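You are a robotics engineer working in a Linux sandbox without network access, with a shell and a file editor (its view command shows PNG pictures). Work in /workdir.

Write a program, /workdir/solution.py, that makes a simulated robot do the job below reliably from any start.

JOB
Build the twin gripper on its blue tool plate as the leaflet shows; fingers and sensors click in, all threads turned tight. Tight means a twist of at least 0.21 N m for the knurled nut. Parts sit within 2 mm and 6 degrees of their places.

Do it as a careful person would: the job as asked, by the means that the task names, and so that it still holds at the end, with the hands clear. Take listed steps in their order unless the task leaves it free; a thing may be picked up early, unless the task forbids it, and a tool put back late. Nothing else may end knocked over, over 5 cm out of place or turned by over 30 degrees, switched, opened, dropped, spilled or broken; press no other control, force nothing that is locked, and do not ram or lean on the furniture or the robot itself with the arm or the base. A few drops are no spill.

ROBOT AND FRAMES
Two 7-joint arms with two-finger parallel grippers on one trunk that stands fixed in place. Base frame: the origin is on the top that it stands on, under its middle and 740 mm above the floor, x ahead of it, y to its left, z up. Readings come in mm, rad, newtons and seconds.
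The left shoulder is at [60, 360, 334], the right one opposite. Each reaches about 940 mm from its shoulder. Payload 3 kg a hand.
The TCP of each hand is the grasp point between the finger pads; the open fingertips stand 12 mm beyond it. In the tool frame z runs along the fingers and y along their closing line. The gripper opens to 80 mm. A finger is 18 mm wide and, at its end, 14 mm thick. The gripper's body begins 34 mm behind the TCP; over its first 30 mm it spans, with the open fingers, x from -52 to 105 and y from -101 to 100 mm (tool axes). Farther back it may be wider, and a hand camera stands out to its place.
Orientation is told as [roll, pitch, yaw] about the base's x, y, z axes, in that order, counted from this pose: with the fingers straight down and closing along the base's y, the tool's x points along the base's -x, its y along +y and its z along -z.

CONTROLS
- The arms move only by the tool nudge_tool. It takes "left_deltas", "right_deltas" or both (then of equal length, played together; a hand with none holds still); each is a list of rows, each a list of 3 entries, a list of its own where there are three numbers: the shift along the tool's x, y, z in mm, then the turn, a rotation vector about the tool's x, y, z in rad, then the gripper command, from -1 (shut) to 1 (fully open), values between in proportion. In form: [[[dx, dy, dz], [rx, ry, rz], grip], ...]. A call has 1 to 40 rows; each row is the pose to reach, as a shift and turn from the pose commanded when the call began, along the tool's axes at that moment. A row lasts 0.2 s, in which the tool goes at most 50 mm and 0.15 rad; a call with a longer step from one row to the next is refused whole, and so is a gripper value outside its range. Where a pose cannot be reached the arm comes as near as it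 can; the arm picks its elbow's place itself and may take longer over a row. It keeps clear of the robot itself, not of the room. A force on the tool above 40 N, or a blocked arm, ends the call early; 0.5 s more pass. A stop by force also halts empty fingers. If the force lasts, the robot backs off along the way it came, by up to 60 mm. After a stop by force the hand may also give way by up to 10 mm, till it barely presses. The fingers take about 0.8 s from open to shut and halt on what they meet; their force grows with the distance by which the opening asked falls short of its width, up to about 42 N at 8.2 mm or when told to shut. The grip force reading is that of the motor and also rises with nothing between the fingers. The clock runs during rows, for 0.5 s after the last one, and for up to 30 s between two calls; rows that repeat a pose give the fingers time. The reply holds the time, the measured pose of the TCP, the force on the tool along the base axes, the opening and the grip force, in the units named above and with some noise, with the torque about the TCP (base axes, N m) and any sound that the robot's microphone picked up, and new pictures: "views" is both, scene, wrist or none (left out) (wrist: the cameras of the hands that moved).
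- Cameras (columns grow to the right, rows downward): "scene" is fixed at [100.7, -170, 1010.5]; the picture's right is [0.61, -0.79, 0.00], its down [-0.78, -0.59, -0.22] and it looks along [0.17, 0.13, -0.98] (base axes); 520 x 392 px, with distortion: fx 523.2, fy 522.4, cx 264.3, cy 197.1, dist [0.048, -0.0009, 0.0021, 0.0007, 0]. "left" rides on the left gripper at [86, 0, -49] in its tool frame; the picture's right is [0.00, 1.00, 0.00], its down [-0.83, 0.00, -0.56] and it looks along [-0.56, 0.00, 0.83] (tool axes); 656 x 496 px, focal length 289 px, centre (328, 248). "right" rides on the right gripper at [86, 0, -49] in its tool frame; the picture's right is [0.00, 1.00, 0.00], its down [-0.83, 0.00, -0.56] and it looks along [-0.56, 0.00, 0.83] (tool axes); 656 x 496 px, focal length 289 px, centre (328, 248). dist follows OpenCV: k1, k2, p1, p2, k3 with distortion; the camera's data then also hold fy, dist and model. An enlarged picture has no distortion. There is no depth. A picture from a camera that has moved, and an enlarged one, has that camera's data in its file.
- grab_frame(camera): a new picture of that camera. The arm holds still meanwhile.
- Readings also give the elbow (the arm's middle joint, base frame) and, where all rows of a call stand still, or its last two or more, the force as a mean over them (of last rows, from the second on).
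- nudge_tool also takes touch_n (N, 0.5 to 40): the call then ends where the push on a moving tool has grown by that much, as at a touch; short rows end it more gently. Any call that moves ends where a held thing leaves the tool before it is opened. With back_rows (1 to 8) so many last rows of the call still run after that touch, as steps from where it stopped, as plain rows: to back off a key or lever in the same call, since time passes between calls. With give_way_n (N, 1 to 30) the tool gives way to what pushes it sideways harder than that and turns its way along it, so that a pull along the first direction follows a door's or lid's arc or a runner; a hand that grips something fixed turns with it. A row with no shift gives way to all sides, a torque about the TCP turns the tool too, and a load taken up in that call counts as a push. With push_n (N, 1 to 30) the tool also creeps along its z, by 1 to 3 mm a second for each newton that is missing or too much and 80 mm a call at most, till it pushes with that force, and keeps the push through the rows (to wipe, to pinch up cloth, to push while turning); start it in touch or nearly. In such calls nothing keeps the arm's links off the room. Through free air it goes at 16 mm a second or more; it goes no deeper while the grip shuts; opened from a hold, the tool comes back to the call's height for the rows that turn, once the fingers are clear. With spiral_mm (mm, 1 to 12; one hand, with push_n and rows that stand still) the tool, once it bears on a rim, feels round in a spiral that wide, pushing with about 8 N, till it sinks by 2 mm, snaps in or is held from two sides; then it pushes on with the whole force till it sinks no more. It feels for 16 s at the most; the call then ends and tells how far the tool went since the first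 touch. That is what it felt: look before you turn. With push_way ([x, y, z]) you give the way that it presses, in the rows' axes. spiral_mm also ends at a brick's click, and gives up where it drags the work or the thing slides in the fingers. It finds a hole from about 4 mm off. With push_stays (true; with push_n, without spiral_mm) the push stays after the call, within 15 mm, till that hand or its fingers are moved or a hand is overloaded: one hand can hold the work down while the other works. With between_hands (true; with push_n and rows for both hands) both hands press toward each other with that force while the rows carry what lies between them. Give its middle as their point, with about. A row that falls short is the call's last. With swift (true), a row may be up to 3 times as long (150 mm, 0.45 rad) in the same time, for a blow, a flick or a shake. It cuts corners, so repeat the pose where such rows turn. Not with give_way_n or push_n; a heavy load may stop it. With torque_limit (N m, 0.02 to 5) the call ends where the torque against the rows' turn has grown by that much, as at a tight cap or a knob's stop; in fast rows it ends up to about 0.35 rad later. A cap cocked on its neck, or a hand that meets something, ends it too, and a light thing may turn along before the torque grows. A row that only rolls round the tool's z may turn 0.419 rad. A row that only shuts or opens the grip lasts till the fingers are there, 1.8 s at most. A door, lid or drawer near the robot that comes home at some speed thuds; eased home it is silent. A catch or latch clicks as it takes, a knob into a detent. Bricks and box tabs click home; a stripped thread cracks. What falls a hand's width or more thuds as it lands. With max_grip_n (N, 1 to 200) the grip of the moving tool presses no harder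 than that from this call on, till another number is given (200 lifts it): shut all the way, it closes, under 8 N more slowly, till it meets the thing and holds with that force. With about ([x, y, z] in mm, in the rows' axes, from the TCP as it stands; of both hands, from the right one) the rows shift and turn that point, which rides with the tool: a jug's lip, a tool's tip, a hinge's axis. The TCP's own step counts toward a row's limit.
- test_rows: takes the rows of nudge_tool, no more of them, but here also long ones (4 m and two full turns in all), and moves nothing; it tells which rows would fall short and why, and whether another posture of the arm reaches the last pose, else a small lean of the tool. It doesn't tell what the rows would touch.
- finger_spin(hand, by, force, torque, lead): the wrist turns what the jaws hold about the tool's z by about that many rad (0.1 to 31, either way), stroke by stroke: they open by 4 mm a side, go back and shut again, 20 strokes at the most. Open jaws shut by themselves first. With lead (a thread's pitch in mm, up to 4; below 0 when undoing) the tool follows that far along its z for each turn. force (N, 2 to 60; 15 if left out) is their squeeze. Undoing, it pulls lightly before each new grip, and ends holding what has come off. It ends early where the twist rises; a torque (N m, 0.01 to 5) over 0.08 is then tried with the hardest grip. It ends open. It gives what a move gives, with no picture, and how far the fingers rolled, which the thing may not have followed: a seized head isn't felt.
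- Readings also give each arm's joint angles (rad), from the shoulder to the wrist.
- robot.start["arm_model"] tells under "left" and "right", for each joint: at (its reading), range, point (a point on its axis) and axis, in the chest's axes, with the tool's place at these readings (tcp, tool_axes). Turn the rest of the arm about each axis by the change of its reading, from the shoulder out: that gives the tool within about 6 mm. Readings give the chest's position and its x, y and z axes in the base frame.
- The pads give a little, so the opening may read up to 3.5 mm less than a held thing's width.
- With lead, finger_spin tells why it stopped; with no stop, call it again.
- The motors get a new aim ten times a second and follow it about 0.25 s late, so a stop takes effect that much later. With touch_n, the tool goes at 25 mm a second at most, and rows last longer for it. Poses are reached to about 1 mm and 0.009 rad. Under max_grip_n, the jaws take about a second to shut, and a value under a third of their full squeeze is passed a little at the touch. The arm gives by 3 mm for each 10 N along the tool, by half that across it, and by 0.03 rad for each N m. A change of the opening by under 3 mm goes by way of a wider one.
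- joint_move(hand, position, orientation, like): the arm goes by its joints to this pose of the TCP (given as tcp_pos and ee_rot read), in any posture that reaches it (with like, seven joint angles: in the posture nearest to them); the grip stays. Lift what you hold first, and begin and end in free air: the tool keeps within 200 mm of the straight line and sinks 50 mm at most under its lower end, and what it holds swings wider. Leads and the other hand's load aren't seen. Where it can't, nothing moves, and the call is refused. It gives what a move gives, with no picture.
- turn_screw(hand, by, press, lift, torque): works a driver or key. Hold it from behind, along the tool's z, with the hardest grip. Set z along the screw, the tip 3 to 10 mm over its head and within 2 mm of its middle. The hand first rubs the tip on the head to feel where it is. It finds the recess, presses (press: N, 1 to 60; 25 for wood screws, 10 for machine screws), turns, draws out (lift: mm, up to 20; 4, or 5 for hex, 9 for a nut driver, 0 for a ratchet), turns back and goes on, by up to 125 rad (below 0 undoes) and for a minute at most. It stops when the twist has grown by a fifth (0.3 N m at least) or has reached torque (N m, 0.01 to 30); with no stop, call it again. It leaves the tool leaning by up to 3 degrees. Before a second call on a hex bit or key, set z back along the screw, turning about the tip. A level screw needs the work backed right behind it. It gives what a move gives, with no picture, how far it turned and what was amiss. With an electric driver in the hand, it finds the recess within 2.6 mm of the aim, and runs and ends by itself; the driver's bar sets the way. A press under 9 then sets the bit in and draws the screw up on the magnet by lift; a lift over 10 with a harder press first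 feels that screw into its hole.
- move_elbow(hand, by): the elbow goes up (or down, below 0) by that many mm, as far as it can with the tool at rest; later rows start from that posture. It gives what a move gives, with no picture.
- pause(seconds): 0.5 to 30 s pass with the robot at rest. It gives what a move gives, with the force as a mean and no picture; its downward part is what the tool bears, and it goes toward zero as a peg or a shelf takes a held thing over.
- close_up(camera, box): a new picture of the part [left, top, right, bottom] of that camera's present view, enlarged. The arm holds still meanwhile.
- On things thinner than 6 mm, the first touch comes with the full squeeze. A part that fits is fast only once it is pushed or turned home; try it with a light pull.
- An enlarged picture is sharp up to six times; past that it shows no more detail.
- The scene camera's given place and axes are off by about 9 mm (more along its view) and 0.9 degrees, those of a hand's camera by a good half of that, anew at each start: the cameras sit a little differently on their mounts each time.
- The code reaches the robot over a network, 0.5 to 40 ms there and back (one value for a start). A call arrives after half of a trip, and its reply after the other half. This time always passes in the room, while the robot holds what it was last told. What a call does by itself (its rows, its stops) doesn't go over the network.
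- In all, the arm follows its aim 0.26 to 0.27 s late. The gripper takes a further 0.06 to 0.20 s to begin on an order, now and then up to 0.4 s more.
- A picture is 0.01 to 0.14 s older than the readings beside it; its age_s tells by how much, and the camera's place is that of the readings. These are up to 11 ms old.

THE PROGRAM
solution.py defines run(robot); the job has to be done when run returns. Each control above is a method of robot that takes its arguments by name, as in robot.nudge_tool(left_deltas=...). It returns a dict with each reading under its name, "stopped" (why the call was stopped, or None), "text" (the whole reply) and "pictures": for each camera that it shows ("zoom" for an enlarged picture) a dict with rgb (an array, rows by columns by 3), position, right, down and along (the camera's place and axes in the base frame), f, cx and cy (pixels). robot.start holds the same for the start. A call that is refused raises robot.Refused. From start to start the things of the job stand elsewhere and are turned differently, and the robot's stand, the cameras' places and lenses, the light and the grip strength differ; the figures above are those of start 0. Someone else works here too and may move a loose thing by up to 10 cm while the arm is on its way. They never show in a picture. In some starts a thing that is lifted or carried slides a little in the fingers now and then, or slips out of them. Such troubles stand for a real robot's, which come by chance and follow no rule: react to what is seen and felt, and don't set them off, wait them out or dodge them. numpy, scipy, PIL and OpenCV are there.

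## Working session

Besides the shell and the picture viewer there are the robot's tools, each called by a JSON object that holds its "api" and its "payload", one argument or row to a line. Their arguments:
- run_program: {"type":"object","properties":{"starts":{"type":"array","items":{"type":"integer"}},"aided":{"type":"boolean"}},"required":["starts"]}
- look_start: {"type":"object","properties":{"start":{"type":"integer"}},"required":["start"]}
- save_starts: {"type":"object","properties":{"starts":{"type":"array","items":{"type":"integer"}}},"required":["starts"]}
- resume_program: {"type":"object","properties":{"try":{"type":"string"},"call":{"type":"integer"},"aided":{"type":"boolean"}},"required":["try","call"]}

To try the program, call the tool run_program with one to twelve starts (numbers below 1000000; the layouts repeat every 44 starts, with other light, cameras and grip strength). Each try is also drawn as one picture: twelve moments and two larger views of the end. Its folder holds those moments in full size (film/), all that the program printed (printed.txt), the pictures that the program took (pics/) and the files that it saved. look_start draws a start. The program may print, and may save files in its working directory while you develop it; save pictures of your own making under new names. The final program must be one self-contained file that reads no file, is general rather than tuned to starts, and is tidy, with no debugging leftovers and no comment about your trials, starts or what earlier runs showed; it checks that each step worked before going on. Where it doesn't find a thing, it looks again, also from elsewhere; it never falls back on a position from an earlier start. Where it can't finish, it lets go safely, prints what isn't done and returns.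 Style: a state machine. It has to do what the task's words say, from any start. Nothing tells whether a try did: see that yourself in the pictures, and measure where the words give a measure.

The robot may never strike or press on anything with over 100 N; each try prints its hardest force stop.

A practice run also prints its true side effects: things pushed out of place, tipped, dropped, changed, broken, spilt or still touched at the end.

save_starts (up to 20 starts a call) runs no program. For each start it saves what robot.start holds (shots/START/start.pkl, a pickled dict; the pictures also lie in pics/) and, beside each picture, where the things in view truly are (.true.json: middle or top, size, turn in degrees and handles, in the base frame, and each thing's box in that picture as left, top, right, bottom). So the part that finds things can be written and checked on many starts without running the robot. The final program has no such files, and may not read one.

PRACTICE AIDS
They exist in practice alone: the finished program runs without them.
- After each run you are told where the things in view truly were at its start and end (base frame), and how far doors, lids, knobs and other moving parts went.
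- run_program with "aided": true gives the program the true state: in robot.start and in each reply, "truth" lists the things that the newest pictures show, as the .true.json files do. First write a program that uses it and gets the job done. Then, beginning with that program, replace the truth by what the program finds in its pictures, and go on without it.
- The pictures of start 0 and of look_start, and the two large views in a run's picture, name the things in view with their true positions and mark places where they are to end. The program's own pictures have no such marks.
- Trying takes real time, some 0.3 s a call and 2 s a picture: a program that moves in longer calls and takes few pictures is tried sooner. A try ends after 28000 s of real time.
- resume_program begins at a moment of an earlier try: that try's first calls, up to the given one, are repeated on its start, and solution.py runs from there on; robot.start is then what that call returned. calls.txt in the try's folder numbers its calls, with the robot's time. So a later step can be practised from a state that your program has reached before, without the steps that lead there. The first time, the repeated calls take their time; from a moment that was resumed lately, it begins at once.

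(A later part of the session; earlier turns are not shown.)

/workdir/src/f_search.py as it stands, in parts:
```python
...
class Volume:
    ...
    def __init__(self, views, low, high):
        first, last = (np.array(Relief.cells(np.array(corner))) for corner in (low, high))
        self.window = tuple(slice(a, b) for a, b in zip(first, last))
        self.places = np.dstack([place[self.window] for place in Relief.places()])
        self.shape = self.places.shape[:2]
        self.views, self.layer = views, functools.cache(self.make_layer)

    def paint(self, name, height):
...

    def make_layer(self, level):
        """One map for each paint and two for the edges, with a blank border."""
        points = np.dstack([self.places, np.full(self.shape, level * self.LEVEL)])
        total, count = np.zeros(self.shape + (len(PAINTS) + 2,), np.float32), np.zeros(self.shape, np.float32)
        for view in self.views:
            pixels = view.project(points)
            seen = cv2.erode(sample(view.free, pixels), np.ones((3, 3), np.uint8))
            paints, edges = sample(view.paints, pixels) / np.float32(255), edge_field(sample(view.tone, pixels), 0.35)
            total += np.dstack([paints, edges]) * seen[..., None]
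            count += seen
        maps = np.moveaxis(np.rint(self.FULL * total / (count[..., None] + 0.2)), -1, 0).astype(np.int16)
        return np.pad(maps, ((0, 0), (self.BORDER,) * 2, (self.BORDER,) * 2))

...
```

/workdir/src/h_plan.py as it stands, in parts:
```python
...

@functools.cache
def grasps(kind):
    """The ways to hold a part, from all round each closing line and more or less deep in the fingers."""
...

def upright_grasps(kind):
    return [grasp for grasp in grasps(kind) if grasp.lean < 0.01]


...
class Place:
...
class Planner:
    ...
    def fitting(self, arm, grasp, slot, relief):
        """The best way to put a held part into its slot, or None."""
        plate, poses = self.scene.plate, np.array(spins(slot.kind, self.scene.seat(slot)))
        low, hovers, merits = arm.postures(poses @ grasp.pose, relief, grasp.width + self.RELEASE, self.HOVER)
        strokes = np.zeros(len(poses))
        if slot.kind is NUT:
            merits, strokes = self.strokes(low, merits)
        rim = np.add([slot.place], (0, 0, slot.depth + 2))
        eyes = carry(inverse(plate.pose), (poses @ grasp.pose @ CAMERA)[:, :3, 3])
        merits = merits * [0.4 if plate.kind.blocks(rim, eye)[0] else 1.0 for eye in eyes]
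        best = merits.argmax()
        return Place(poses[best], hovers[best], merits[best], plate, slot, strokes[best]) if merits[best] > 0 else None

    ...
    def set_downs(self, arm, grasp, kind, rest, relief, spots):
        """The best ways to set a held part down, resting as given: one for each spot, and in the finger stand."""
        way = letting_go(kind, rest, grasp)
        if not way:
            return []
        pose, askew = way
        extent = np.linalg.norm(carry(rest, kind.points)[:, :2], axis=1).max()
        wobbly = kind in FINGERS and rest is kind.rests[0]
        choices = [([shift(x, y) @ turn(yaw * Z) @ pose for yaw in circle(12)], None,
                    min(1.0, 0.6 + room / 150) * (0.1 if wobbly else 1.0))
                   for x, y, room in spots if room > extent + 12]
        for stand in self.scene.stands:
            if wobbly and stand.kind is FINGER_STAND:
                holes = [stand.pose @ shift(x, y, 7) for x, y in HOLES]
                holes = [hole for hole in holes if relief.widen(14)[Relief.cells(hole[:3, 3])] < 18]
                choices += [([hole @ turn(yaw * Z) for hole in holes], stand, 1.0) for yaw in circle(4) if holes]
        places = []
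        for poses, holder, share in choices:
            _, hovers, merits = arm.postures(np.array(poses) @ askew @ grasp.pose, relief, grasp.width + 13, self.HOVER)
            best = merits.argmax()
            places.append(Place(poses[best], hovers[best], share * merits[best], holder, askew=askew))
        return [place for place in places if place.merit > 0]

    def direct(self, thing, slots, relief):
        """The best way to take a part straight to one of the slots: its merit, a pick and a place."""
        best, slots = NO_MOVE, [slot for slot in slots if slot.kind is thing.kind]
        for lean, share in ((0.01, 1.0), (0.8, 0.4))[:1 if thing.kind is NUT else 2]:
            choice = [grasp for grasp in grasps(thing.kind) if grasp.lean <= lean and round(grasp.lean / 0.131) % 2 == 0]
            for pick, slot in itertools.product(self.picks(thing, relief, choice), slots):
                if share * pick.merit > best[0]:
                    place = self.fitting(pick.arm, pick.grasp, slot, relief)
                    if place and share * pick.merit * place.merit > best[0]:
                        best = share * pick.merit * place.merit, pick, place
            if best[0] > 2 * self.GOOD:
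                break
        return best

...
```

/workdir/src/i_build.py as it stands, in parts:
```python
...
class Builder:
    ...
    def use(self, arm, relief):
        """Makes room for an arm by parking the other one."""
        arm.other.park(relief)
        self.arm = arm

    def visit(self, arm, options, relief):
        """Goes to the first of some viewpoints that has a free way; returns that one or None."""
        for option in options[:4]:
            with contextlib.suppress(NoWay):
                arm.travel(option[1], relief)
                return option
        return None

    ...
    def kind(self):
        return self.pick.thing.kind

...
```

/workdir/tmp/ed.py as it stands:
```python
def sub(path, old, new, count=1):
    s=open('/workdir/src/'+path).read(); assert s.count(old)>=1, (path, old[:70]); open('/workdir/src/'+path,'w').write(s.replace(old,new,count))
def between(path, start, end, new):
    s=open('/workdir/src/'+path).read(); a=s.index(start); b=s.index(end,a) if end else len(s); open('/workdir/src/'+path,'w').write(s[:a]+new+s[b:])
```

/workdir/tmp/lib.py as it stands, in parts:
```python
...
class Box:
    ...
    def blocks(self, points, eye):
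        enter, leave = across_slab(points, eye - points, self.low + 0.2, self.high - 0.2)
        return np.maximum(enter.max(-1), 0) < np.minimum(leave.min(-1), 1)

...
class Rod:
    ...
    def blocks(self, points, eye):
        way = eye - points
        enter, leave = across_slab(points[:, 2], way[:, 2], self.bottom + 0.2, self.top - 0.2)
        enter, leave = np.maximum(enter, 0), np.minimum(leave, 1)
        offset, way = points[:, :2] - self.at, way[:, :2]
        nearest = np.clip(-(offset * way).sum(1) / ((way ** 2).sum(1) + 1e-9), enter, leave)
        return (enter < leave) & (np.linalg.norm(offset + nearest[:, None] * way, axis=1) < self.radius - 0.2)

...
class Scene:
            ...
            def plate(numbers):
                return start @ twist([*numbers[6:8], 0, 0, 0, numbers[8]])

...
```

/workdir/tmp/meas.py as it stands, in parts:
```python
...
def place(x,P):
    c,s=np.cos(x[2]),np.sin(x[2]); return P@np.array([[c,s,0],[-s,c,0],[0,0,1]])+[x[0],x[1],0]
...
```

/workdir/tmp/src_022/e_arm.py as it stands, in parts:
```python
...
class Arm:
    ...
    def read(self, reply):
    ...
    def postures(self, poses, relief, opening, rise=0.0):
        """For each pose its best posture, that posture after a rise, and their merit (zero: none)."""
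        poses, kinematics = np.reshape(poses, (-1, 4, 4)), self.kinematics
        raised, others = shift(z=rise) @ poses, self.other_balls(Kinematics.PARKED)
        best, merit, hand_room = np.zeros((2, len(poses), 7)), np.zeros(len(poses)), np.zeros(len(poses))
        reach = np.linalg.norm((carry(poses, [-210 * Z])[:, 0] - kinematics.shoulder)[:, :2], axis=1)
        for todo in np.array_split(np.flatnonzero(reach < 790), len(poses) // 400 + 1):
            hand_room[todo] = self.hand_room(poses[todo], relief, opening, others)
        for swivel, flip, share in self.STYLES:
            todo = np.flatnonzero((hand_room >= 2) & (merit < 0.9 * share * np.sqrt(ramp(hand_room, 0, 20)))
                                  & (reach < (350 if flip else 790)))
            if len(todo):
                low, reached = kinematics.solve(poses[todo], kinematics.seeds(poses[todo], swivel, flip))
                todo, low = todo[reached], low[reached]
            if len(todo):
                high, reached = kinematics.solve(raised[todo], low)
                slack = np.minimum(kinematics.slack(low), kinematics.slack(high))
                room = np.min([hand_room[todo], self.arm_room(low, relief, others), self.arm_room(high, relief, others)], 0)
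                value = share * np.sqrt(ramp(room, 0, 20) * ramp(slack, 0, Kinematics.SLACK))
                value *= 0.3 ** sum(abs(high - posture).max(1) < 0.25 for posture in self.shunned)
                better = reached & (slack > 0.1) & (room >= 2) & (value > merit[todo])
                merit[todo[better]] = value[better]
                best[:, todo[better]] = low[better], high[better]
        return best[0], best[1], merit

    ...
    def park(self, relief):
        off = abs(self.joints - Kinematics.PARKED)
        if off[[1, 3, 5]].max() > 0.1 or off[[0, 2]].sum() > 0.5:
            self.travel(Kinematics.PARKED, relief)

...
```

```bash
cd /workdir; sed -n 271,530p src/i_build.py; cat dev_record.py dev_log.py
```

```text
            return self.finish
        return self.approach

    def approach(self):
        """Goes above the part and looks at it from there."""
        pick, relief = self.pick, self.scene.cover()
        arm, thing = pick.arm, pick.thing
        self.use(arm, relief)
        arm.move(opening=pick.opening)
        arm.travel(pick.hover, relief)
        arm.snaps = self.stops = 0
        if self.place.slot and self.place.slot.started:
            return self.screw if self.kind is NUT else self.check
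        dragging = self.place.slot and self.place.slot.filled
        thing = self.scene.plate if dragging else thing
        before = thing.pose
        self.scene.track([arm.look()], thing)
        change = thing.pose @ inverse(before)
        if self.scene.doubt is not None or distance(thing.pose, before) > 6 or abs(change[1, 0]) > 0.2:
            return self.choose
        pick.pose = change @ pick.pose
        return self.drag if dragging else self.grip

    def drag(self):
        """Takes the plate by a body and slides it a little, to where the hands get at all its slots."""
        arm, pick, plate = self.arm, self.pick, self.scene.plate
        before = plate.pose
        self.close_on_part()
        start = arm.pose
        arm.move(self.place.pose @ pick.grasp.pose, step=2, roll=0.02, touch_n=15)
        way = untwist(inverse(before) @ arm.pose @ inverse(start) @ before)
        plate.pose = before @ twist(way * (1, 1, 0, 0, 0, 1))
        self.let_go(13)
        arm.rise(Planner.HOVER, step=15)
        self.scene.track([arm.look()], plate)
        self.scene.dragged = self.scene.dragged @ inverse(before) @ plate.pose
        return self.choose

    def grip(self):
        arm, pick = self.arm, self.pick
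        self.close_on_part()
        self.scene.loose.remove(pick.thing)
        offset = (inverse(arm.pose) @ pick.pose @ pick.grasp.pose)[:3, 3] * (1, 0, 1)
        self.held = self.gripped = shift(*offset) @ inverse(pick.grasp.pose)
        arm.load = carry(self.held, self.kind.coarse)
        arm.rise(10, step=4)
        arm.rise(Planner.HOVER - 10, step=20)
        return self.deliver

    def deliver(self):
        self.check_hold()
        self.arm.travel(self.place.hover, self.scene.cover())
        self.check_hold()
        return self.insert if self.place.holder else self.set_down

    def set_down(self):
        """Puts the part on the mat, for another grasp or the other hand."""
        arm, kind = self.arm, self.kind
        self.sight_hold(arm.look())
        to_blade = 0.012 * np.sign(round(kind.points[:, 0].mean()))  # a finger falls unless it is let go leaning so
        goal = self.place.pose @ self.place.askew @ turn(to_blade * Y) @ inverse(self.held)
        arm.move(shift(z=8) @ goal, step=20)
        self.check_hold()
        arm.move(shift(z=-5) @ goal, step=0.7, touch_n=2.5)
        self.let_go(13)
        self.give_back(0)
        arm.rise(Planner.HOVER, step=15)
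        self.scene.track([arm.look()], self.scene.loose[-1])
        return self.choose

    def insert(self):
        """Lines the part up by sight and pushes it in, more gently than would make it slide in the fingers."""
        arm, place = self.arm, self.place
        if self.tries == 0:
            arm.move(shift(z=place.depth + 8) @ self.sight(), step=12)
        goal = self.sight()
        if self.tries > 1:
            goal = shift(0.9 * np.cos(2.4 * self.tries), 0.9 * np.sin(2.4 * self.tries)) @ goal
        push = 6 if self.kind is NUT else min(18 if place.slot else 10, 0.62 * arm.squeeze)
        arm.move(shift(z=place.depth + 3) @ goal, step=2)
        arm.move(shift(z=-6) @ goal, step=0.9, touch_n=push)
        self.check_hold()
        if self.kind is NUT:
            return self.start_nut
        if self.height() < (place.depth - 3.5 if self.kind in CLICKING else 3):
            if self.kind in CLICKING and place.slot and not arm.snaps:
                arm.move(shift(z=-10) @ goal, step=0.9, touch_n=self.CLICK)
            return self.release
        self.tries += 1
        arm.move(shift(z=place.depth + 7) @ goal, step=4)
        if self.tries > 4:
            arm.shunned.append(place.hover)
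            place.slot = None
            raise Trouble(f'the {self.kind.name} does not go in')
        return self.insert

    def release(self):
        self.let_go()
        if self.place.slot:
            self.place.slot.started = True
        self.arm.rise(55, step=15)
        self.tries = 0
        return self.check

    def check(self):
        """Looks whether the part sits in its place; a sensor or a finger must also have clicked."""
        height, slot = self.sight_seated(), self.place.slot
        if height is None:
            return self.choose
        if slot and self.kind in CLICKING and (height > self.SEATED or not self.arm.snaps):
            if self.tries < 2 and height < slot.depth - 3:
                return self.press
        if slot and height < self.SEATED * (2 if self.stops else 1):
            self.scene.mark(slot, True)
        elif slot and self.kind is NUT:
            return self.screw
        else:
            self.give_back(height)
        return self.choose

    def press(self):
        """Presses the part home with the shut fingertips."""
        arm, points = self.arm, self.kind.points
        self.tries += 1
        top = carry(self.place.pose, points[points[:, 2] > points[:, 2].max() - 0.1]).mean(0)
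        tip = carry(arm.aim, [(-9 * np.sign(round(arm.aim[2, 0], 1)), 0, FINGERTIP)])[0]
        goal = shift(*(top - tip)) @ arm.aim
        arm.move(shift(z=self.place.depth + 10) @ goal, step=10)
        arm.move(opening=0)
        arm.move(shift(z=-12) @ goal, step=1.2, touch_n=self.CLICK)
        arm.move(shift(z=28) @ goal, step=10)
        arm.move(opening=self.pick.grasp.width + Planner.RELEASE)
        return self.check

    # -- the nuts

    def start_nut(self):
        """Gives the nut its first turn on the stud, and leaves it there."""
        arm = self.arm
        self.place.slot.started = True
        arm.move(arm.aim @ turn(self.place.stroke * Z), roll=0.2, push_n=6, torque_limit=0.1)
        self.leave_nut()
        return self.screw

    def leave_nut(self):
        """Opens the fingers and rolls them back for the next stroke."""
        self.let_go()
        self.arm.move(self.place.pose @ self.pick.grasp.pose, step=4)

    def meet_nut(self):
        """Brings the open fingers round the nut on its stud; returns its height, or None if it is not there."""
        height = self.sight_seated()
        if height is not None and not self.arm.move(self.place.pose @ self.pick.grasp.pose, step=4, touch_n=10):
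            raise Trouble('the fingers did not reach the nut')
        return height

    def screw(self):
        """Runs the nut down by a few strokes with a light grip, which slips before it drags the plate."""
        arm, width, height = self.arm, self.pick.grasp.width, self.meet_nut()
        if height is None:
            return self.choose
        self.tries += 1
        if self.tries > 4 and height > self.place.depth - 0.8:
            self.give_back(height)
            raise Trouble('the nut has not taken the thread')
        if self.tries > 30:
            print('the nut does not run down')
            return self.give_up
        push = {'push_n': 5} if height > self.place.depth - 1.5 else {}
        if arm.wind(self.place.stroke, width - 3, width + Planner.RELEASE, torque_limit=0.1, **push):
            return self.screw
        self.leave_nut()
        return self.tighten

    def tighten(self):
        """Turns the nut with the hardest grip till the twist has stopped the hand twice; a push holds the plate."""
        arm, slot, height = self.arm, self.place.slot, self.meet_nut()
        if height is None:
            return self.choose
        if height > self.SEATED:
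            return self.screw
        slot.twists += 1
        if slot.twists > 16:
            print('the nut does not get tight')
            return self.give_up
        arm.move(opening=0)
        push = {'push_n': min(0.8 * (arm.squeeze - 18), 14)} if arm.squeeze > 20 else {}
        arm.move(arm.aim @ turn(min(self.place.stroke, 0.6) * Z), roll=0.025,
                 torque_limit=self.TIGHT[min(slot.twists // 4, 2)], **push)
        self.stops += 'torque grew' in (arm.stopped or '')
        self.leave_nut()
        return self.tighten if self.stops < 2 else self.release

    # -- ends

    def recover(self):
        """After trouble: rises clear, with the part if it is still in the fingers."""
        arm = self.arm
        arm.pause()
        if self.held is not None and self.place.slot and self.place.slot.started:
            self.let_go()
        if self.held is not None and not self.holding():
            self.scene.doubt = arm.pose[:3, 3]
            self.held, arm.load = None, NO_POINTS
        if self.held is None and arm.squeeze > 10 and arm.width > 2:
            arm.move(opening=arm.width + 10)
        arm.rise_above(85)
        return self.choose if self.scene.open_mat is not None else self.survey

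    def inspect(self):
        """Looks at the finished work from three sides, and takes up again whatever is not in its place."""
        scene = self.scene
        self.inspections += 1
        self.arm.rise_above(135)
        middle = carry(scene.plate.pose, [50 * Z])[0]
        views = self.look_round(self.nearest_arm(middle), middle, (290, 380, 480), 270)
        scene.track(views, scene.plate)
        for slot in scene.slots:
            if scene.plate.rating > 0 and slot.kind is not BUSH:
                seen = scene.in_hole(slot.kind, scene.seat(slot), slot.depth, views)
                raised = seen.rating > PLAIN and seen.pose[2, 3] > slot.place[2] + self.SEATED
                if raised or 0 < seen.rating < self.SEEN - 0.15:
                    scene.mark(slot, False)
                    slot.started = True
        return self.finish if self.inspections > 2 or (scene.plate.rating > 0 and not scene.due()) else self.choose

    def give_up(self):
        """Puts down what is still in the fingers: on a free place if it can, else straight below."""
        arm = self.arm
        if self.holding():
            with contextlib.suppress(Trouble):
                self.scene.stands.clear()
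                place = self.planner.place_for(arm, self.pick, None, self.held)
                if place:
                    arm.travel(place.hover, self.scene.cover())
            with contextlib.suppress(Trouble):
                arm.rise(-5 - carry(arm.pose, arm.load)[:, 2].min(), step=4, touch_n=3)
                self.let_go(13)
        return self.finish

    def finish(self):
        for slot in self.scene.slots:
            if not slot.filled:
                print(f'not done: {slot}')
        for arm in (self.arm, self.arm.other):
            with contextlib.suppress(Trouble):
                arm.rise_above(135)
                arm.park(self.scene.cover())
        return None


def run(robot):
    Builder(robot).run()


# ---------------------------------------------------------------- development only
import pickle, time, traceback
np.set_printoptions(suppress=True, precision=2, linewidth=200)


class Recorder:
    def __init__(self, robot):
        self.robot, self.start, self.Refused, self.log = robot, robot.start, robot.Refused, []
        self.last = dict(robot.start)
        self.log.append(('start', {}, self.pack(robot.start), ''))
        self.tag = ''

    def pack(self, reply):
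        out = dict(reply)
        out['pictures'] = {k: {**p, 'rgb': cv2.imencode('.png', p['rgb'])[1].tobytes()} for k, p in (reply.get('pictures') or {}).items()}
        return out

    def __getattr__(self, name):
        def call(**kw):
            try:
                reply = getattr(self.robot, name)(**kw)
            except self.Refused as x:
                self.log.append((name, kw, str(x), self.tag))
                raise
            self.log.append((name, kw, self.pack(reply), self.tag))
            self.last.update(reply)
            return reply
        return call

    def save(self):
        pickle.dump(self.log, open('log.pkl', 'wb'))


CAP = 4200
LOG = open('log.txt', 'w')
def note(*a): print(*a, file=LOG, flush=True)
def sixs(p): v = untwist(p); return f'{v[:3]} {np.degrees(v[3:]).round(1)}'

def run(robot):
    robot = Recorder(robot)
    b = Builder(robot)
    t00 = time.time(); events = []
    def true_near(kind, mid):
        return min((t for t in robot.last.get('truth') or [] if t['name'] == kind.name), key=lambda t: np.linalg.norm(t['centre'] - mid), default=None)
    step0 = b.step
    def step(state):
        robot.tag = state.__name__; t0 = time.time()
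        note(f'== {state.__name__} call {len(robot.log)} t={robot.last["t"]:.0f} real={t0-t00:.0f}')
        if t0 - t00 > CAP: note('   !! CAP'); events.append('CAP'); return None
        if state.__name__ in ('choose', 'inspect', 'finish'):
            S = b.scene
            pickle.dump(dict(start={k: v for k, v in robot.start.items() if k != 'pictures'}, things=[(t.kind.name, t.pose) for t in S.things], heights=S.fixtures.heights, open_mat=S.open_mat,
                             slots=[(s.filled, s.started) for s in S.slots], arms=[a.side for a in b.planner.arms]), open('scene.pkl' if b.moves == 0 else 'last.pkl', 'wb'))
        nxt = step0(state)
        if state.__name__ == 'choose' and nxt == b.approach:
            p, q = b.pick, b.place
            note(f'   PLAN {p.arm.side} {p.thing.kind.name} at {p.thing.middle.round()} up{p.thing.pose[2,2]:.1f} lean {np.degrees(p.grasp.lean):.0f} w{p.grasp.width} open {p.opening} m{p.merit:.2f} q{p.hover.round(1)} -> {q.slot or ("stand" if q.holder else q.pose[:2,3].round())} m{q.merit:.2f} stroke {np.degrees(q.stroke):.0f} cpu {time.time()-t0:.0f}')
        if state.__name__ in ('take_stock', 'find'):
            note('   stock', ' '.join(f'{t.kind.name.replace(" finger", "").split()[-1]}{t.rating:.2f}' for t in b.scene.things), 'missing', [k.name for k in PARTS if b.scene.missing(k) > 0])
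        if state.__name__ == 'calibrate':
            pickle.dump({a.side: a.mount for a in b.planner.arms}, open('mounts.pkl', 'wb'))
            note('   mounts', [(a.side, sixs(a.mount)) for a in b.planner.arms])
        return nxt
    b.step = step
    play0 = Arm.play
    def play(arm, rows, **kw):
        ok = play0(arm, rows, **kw)
        tail = [l for l in arm.text.split('chest axes')[-1].split('\n')[1:] if not l.startswith('stop')]
        if robot.tag in ('insert', 'start_nut', 'screw', 'tighten', 'release', 'set_down', 'press', 'drag') or tail or (arm.stopped):
            rel = ''
            if b.place: rel = ('part-place ' + str(((arm.pose @ b.held) - b.place.pose)[:3, 3].round(1))) if b.held is not None else 'tool ' + str((lambda v: np.r_[v[:3], 57.3 * v[3:]].round(1))(untwist(inverse(b.place.pose @ b.pick.grasp.pose) @ arm.pose)))
            note(f'   mv#{len(robot.log)-1}', ' '.join(f'{k[:5]}{v:.3g}' for k, v in kw.items()), rel, 'F', arm.force.round(1), f'w{arm.width:.1f} sq{arm.squeeze:.0f}', (arm.stopped or '').replace('stopped in ', '').replace(' hand)', ')').replace('the force on the tool changed by as much as', 'touch')[:50], *[l[:70] for l in tail])
        return ok
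    Arm.play = play
    hold0 = b.sight_hold
    def sight_hold(view):
        r = hold0(view)
        v = untwist(b.held @ inverse(b.gripped)); mid = carry(view.tool @ b.held, [b.kind.middle])[0]; tr = true_near(b.kind, mid)
        note(f'      hold {np.r_[v[:3], v[3:] * 57.3].round(1)} s={r:.2f}', f'true-est {(tr["centre"] - mid).round(1)} tilt {tr["tilt"]}' if tr else '')
        return r
    b.sight_hold = sight_hold
    follow0 = b.follow_holder
    def follow_holder(view, part):
        h = b.place.holder; p0 = h.pose
        try: follow0(view, part)
        finally:
            v = untwist(inverse(p0) @ h.pose)
            note(f'      {h.kind.name[-5:]} d {v[:2].round(1)} {v[5] * 57.3:.1f} r={h.rating:.2f}')
    b.follow_holder = follow_holder
    hole0 = Scene.in_hole
    def in_hole(s, kind, seat, depth, views):
        t = hole0(s, kind, seat, depth, views); tr = true_near(kind, t.middle)
        note(f'      seated {kind.name} dz {t.pose[2, 3] - seat[2, 3]:.2f} r={t.rating:.2f}', f'true {tr["foot_top_z"]} yaw {tr["yaw"]} off {np.linalg.norm((tr["centre"] - t.middle)[:2]):.0f}' if tr else '')
        return t
    Scene.in_hole = in_hole
    lose0 = Scene.lose
    def lose(s, thing):
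        tr = true_near(thing.kind, thing.middle)
        note('   LOST', thing.kind.name, thing.middle.round(), f'true {tr["centre"]} tilt {tr["tilt"]}' if tr else '')
        lose0(s, thing)
    Scene.lose = lose
    import builtins
    def say(*a, **k):
        if 'file' not in k: note('   !!', *a)
        else: builtins.print(*a, **k)
    globals()['print'] = say
    try:
        b.run()
    except Exception:
        note(traceback.format_exc()); builtins.print(traceback.format_exc()[-150:])
    robot.save()
    builtins.print(f'filled {sum(s.filled for s in b.scene.slots)} moves {b.moves} troubles {b.troubles} real={time.time()-t00:.0f}', *events)
```

```bash
cd /workdir/tmp; cat ed.py sim.py; cat data.py | head -60; nproc; free -m; df -h /workdir | tail -1; du -sh /workdir/runs
```

```text
def sub(path, old, new, count=1):
    s=open('/workdir/src/'+path).read(); assert s.count(old)>=1, (path, old[:70]); open('/workdir/src/'+path,'w').write(s.replace(old,new,count))
def between(path, start, end, new):
    s=open('/workdir/src/'+path).read(); a=s.index(start); b=s.index(end,a) if end else len(s); open('/workdir/src/'+path,'w').write(s[:a]+new+s[b:])
# planner-only simulation on saved scenes: N (tmp/scenes/N.pkl) or a path
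from data import *
ALL={k.name:k for k in PARTS+(PLATE,FINGER_STAND,SENSOR_STAND)}
def make(n):
    d=pickle.load(open(n if '/' in n else f'/workdir/tmp/scenes/{n}.pkl','rb'))
    f=Fake(); f.start=d['start']; arms=[Arm(f,x) for x in('left','right')]; arms[0].other,arms[1].other=arms[1],arms[0]
    S=Scene(); S.fixtures=Relief(d['heights']); S.open_mat=d['open_mat']; T=[Thing(ALL[k],p) for k,p in d['things']]
    S.plate=T[0]; S.loose=[t for t in T if t.kind in PARTS]; S.stands=[t for t in T[1:] if t.kind not in PARTS]
    for sl,(f,s) in zip(S.slots,d.get('slots',())):
        if f: S.mark(sl,True)
        sl.started=s
    return [a for a in arms if a.side in d.get('arms',('left','right'))],S
if __name__=='__main__':
  for n in sys.argv[1:]:
    arms,S=make(n); P=Planner(S,arms); out=[]; t0=time.time(); slow=0
    while S.due() and len(out)<20:
        t1=time.time(); pick,place=P.next_move(S.due()); slow=max(slow,time.time()-t1)
        if not pick:
            sl=S.due()[0]; th=min([t for t in S.loose if t.kind is sl.kind],key=lambda t:len(P.picks(t,S.relief(t),grasps(t.kind))))
            out.append(f'STUCK({sl},picks {len(P.picks(th,S.relief(th),grasps(th.kind)))} at {th.middle.round()})'); S.loose.remove(th); S.mark(sl,True); continue
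        if place.slot and place.slot.filled:
            g=place.pose@shift(*-np.array(place.slot.place)); S.dragged=S.dragged@inverse(S.plate.pose)@g; out.append(f'DRAG{(g-S.plate.pose)[:2,3].round()}'); S.plate.pose=g; continue
        S.loose.remove(pick.thing); tilt=np.degrees(np.arccos(-np.clip((pick.pose@pick.grasp.pose)[2,2],-1,1)))
        out.append(f"{pick.arm.side[0]}{pick.thing.kind.name.split()[-1 if 'finger' not in pick.thing.kind.name else 0][:3]}{'' if place.slot else '>stand' if place.holder else '>set'}{f'L{np.degrees(pick.grasp.lean):.0f}' if pick.grasp.lean>.01 else ''}:{pick.merit*100:.0f}/{place.merit*100:.0f}"+(f's{np.degrees(place.stroke):.0f}' if place.stroke else ''))
        if len(sys.argv)<3: print(out[-1],round(time.time()-t1,1),flush=True)
        if place.slot: S.mark(place.slot,True)
        else: S.loose.append(Thing(pick.thing.kind,place.pose))
    print(n,f'{time.time()-t0:.0f}s/{slow:.0f}s',' '.join(out),flush=True)
import sys,pickle,glob,time; sys.path.insert(0,'/workdir')
import numpy as np,cv2
src=''.join(open(f).read() for f in sorted(glob.glob('/workdir/src/*.py')))
open('/workdir/tmp/lib.py','w').write(src)
from lib import *
np.set_printoptions(suppress=True, precision=2, linewidth=200)
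KINDS_BY_NAME={k.name:k for k in (PLATE,BUSH,BODY,NUT,SENSOR,VEE,FLAT)}
class Fake:
    Refused=Exception
def load(path):
    log=pickle.load(open(f'/workdir/runs/{path}/log.pkl','rb'))
    f=Fake(); f.start=log[0][2]; arms={s:Arm(f,s) for s in('left','right')}; arms['left'].other,arms['right'].other=arms['right'],arms['left']
    views=[];T={}
    for i,(name,kw,r,tag) in enumerate(log):
        if not isinstance(r,dict): continue
        for t in r.get('truth') or []: T[t['name'],tuple(t['centre'])]=t
        if 'left_tcp_pos' in r:
            for a in arms.values(): a.read(r)
        if name in('grab_frame','close_up'):
            p=dict(list(r['pictures'].values())[0]); p['rgb']=cv2.imdecode(np.frombuffer(p['rgb'],np.uint8),1)
            v=View(p,arms[kw['camera']]); v.tag=tag; v.truth=r.get('truth'); v.n=i; views.append(v)
    return arms,views,list(T.values())
def true_pose(t):
    k=KINDS_BY_NAME[t['name']]
    return shift(t['centre'][0],t['centre'][1],t['foot_top_z'][0])@turn(np.radians(t['yaw'])*Z)@k.rests[0]
def overlay(v,items,at=None,size=None,out=240,others=()):
    im=v.rgb[:,:,::-1]
    if at is None: M=np.array([[1,0,0],[0,1,0.]]); dim=(656,496)
    else:
        u=v.project([at])[0]; s=out/(size*v.scale(np.array(at))); M=np.array([[s,0,out/2-s*u[0]],[0,s,out/2-s*u[1]]]); dim=(out,out)
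    im=cv2.warpAffine(im,M,dim,flags=cv2.INTER_CUBIC)
    for k,pose in items:
        e=v.edges_of(k,pose,others)
        for u in v.project(carry(pose,e[:,:3]))@M[:,:2].T+M[:,2]: cv2.circle(im,tuple((u*16).round().astype(int)),10,(255,0,255),-1,cv2.LINE_AA,4)
    return im[::-1,::-1].copy()
def sheet(ims,cols,name='/workdir/tmp/a.png'):
    ims=list(ims)+[ims[0]*0]*(-len(ims)%cols)
    cv2.imwrite(name,np.vstack([np.hstack(ims[i:i+cols]) for i in range(0,len(ims),cols)]))
SETS=['013_start0','013_start30']+[f'014_start{s}' for s in (19,21,38,12,4,40,47,13,16,46)]
2
               total        used        free      shared  buff/cache   available
Mem:            3987         328        3460          13         418        3658
Swap:              0           0           0
/dev/vda        252G  2.3G   79G   3% /
683M	/workdir/runs
```

```bash
cd /workdir/tmp; cat > e31.py <<'EOF'
from ed import *
between('h_plan.py', "        places = []\n        for poses, holder, share in choices:", "    def direct(", '''        tools = np.reshape([pose for poses, _, _ in choices for pose in poses], (-1, 4, 4)) @ askew @ grasp.pose
        _, hovers, merits = arm.postures(tools, relief, grasp.width + 13, self.HOVER)
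        places, first = [], 0
        for poses, holder, share in choices:
            best = merits[first:first + len(poses)].argmax()
            places.append(Place(poses[best], hovers[first + best], share * merits[first + best], holder, askew=askew))
            first += len(poses)
        return [place for place in places if place.merit > 0]

''')
sub('h_plan.py', "merits = merits * [0.4 if plate.kind.blocks(rim, eye)[0] else 1.0 for eye in eyes]",
    "merits = np.array([0.4 * merit if merit and plate.kind.blocks(rim, eye)[0] else merit for merit, eye in zip(merits, eyes)])")
sub('h_plan.py', "def upright_grasps(kind):", "@functools.cache\ndef upright_grasps(kind):")
sub('f_search.py', "        self.views, self.layer = views, functools.cache(self.make_layer)\n", "        self.views, self.layers = views, {}\n")
sub('f_search.py', '''    def make_layer(self, level):
''', '''    def layer(self, level):
        if level not in self.layers:
            self.layers[level] = self.make_layer(level)
        return self.layers[level]

    def make_layer(self, level):
''')
sub('i_build.py', '''        arm.other.park(relief)
''', '''        with contextlib.suppress(NoWay):
            arm.other.park(relief)
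''')
sub('e_arm.py', '''                value *= 0.3 ** sum(abs(high - posture).max(1) < 0.25 for posture in self.shunned)
''', '''                for posture in self.shunned:
                    off = abs(high - posture)
                    value *= np.where(off.max(1) < 0.25, 0.3, np.where(off[:, :5].max(1) < 0.2, 0.7, 1.0))
''')
EOF
python e31.py; cd ..; python - <<'EOF'
s=open('dev_log.py').read()
s=s.replace("CAP = 4200","CAP = 3600")
s=s.replace("real={t0-t00:.0f}')\n        if t0","real={t0-t00:.0f} cpu={time.process_time():.0f}')\n        if t0")
s=s.replace("        nxt = step0(state)\n","""        if state.__name__ in ('take_stock', 'find0'):
            with slot_lock(): nxt = step0(state)
        else: nxt = step0(state)
""")
s=s.replace("if state.__name__ in ('take_stock', 'find'):","if state.__name__ in ('take_stock', 'find') or (state.__name__ == 'confirm' and nxt != b.choose):")
s=s.replace("def run(robot):","""import fcntl
@contextlib.contextmanager
def slot_lock():
    try: files = [open(f'/tmp/devlock{i}', 'a') for i in range(3)]
    except OSError:
        yield; return
    got = None
    while not got:
        for f in files:
            try: fcntl.flock(f, fcntl.LOCK_EX | fcntl.LOCK_NB); got = f; break
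            except OSError: pass
        else: time.sleep(1)
    try: yield
    finally:
        for f in files: f.close()

def run(robot):""")
s=s.replace("if not l.startswith('stop')]","if not l.startswith('stop') and 'head pan' not in l and 'head tilt' not in l]")
s=s.replace("real={time.time()-t00:.0f}', *events)","real={time.time()-t00:.0f} cpu={time.process_time():.0f}', *events)")
open('dev_log.py','w').write(s)
EOF
python build.py dev_record.py dev_log.py; cd tmp; (OMP_NUM_THREADS=1 timeout 400 python sim.py 26 42 3 > s1.txt &  OMP_NUM_THREADS=1 timeout 400 python sim.py 16 13 19 > s2.txt; wait); cat s1.txt s2.txt; cat seq.py
```

```text
2357 lines
26 47s/27s rbus:69/42 lbus:52/42 rbod:100/84 rbod:99/82 rnut:100/36s60 rnut:99/36s60 lsenL15:78/63 lsen>setL120:6/100 rsen>setL75:33/74 rsen:80/45 rfla:96/91 lvee:78/100 lvee:81/32 lfla>standL23:50/100 lfla:72/32
42 29s/11s lbus:58/42 lbus>setL23:62/100 lbus:70/42 rbod:85/96 rbod:66/95 lnut:90/36s60 rnut:44/36s60 lsen:98/63 lsen:45/63 lfla:58/100 rfla:39/91 lvee>standL30:47/100 lvee:88/32 lvee>setL90:47/87 rvee>standL68:22/63 lvee:71/32
3 33s/5s lbus:69/42 lbus:62/42 lbod:84/91 lbod:75/85 lnut:100/36s60 lnut:31/36s60 DRAG[21. -7.] lsen:100/45 lsen:79/40 lfla:58/100 rveeL30:58/69 rvee>standL8:97/28 lvee:80/31 rfla>standL68:3/67 lfla:71/32
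16 22s/4s lbus:67/42 lbus:61/42 lbod:99/84 lbod:82/84 rnut:100/36s60 lnut:98/36s60 lsen:75/46 lsen>setL98:49/100 rsen>setL75:33/74 rsen:100/44 rvee:62/87 lvee:90/91 rfla:46/28 lfla:36/32
13 96s/23s lbus:67/42 rbus>setL15:82/100 lbusL15:37/43 lbod:97/50 DRAG[34. 21.] lbod:55/75 lnut:98/36s60 lnut>setL8:86/100 rnut:100/6s60 lsen:100/63 lsen:63/18 lvee:69/100 rflaL30:64/32 rvee>standL15:92/42 lvee:89/57 rfla>standL38:35/100 lfla:87/11
19 71s/18s rbus:51/34 lbus>setL8:53/100 rbusL15:31/41 rbod:99/67 DRAG[20. 10.] rbod:76/62 rnut:62/36s60 rnut:16/32s60 rsen:80/27 rsen>setL30:48/100 rsen:56/27 rfla:44/70 rveeL30:31/91 rfla>standL45:21/86 rfla:61/32 rvee>standL22:13/83 rvee:61/24
import pickle,sys,numpy as np
np.set_printoptions(suppress=True,precision=2,linewidth=200)
log=pickle.load(open(f'/workdir/runs/{sys.argv[1]}/log.pkl','rb')); a,b=int(sys.argv[2]),int(sys.argv[3])
for i,(n,kw,r,tag) in enumerate(log):
    if not a<=i<=b: continue
    side=kw.get('hand') or kw.get('camera') or ('left' if 'left_deltas' in kw else 'right')
    if isinstance(r,dict) and 'left_joint angles' in r:
        tail=[l[:150] for l in r['text'].split('chest axes')[-1].split('\n')[1:]]
        print(i,tag,n,side,'pos',np.array(r[side+'_tcp_pos']).round(),'q',np.array(r[side+'_joint angles']),'F',np.array(r[side+'_force']).round(),f"w{r[side+'_grip_width']:.0f}",*tail)
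    elif isinstance(r,str): print(i,tag,n,side,'REFUSED',np.array(kw.get('position',0)).round(),np.array(kw.get('like',0)))
    else: print(i,tag,n,side)
```

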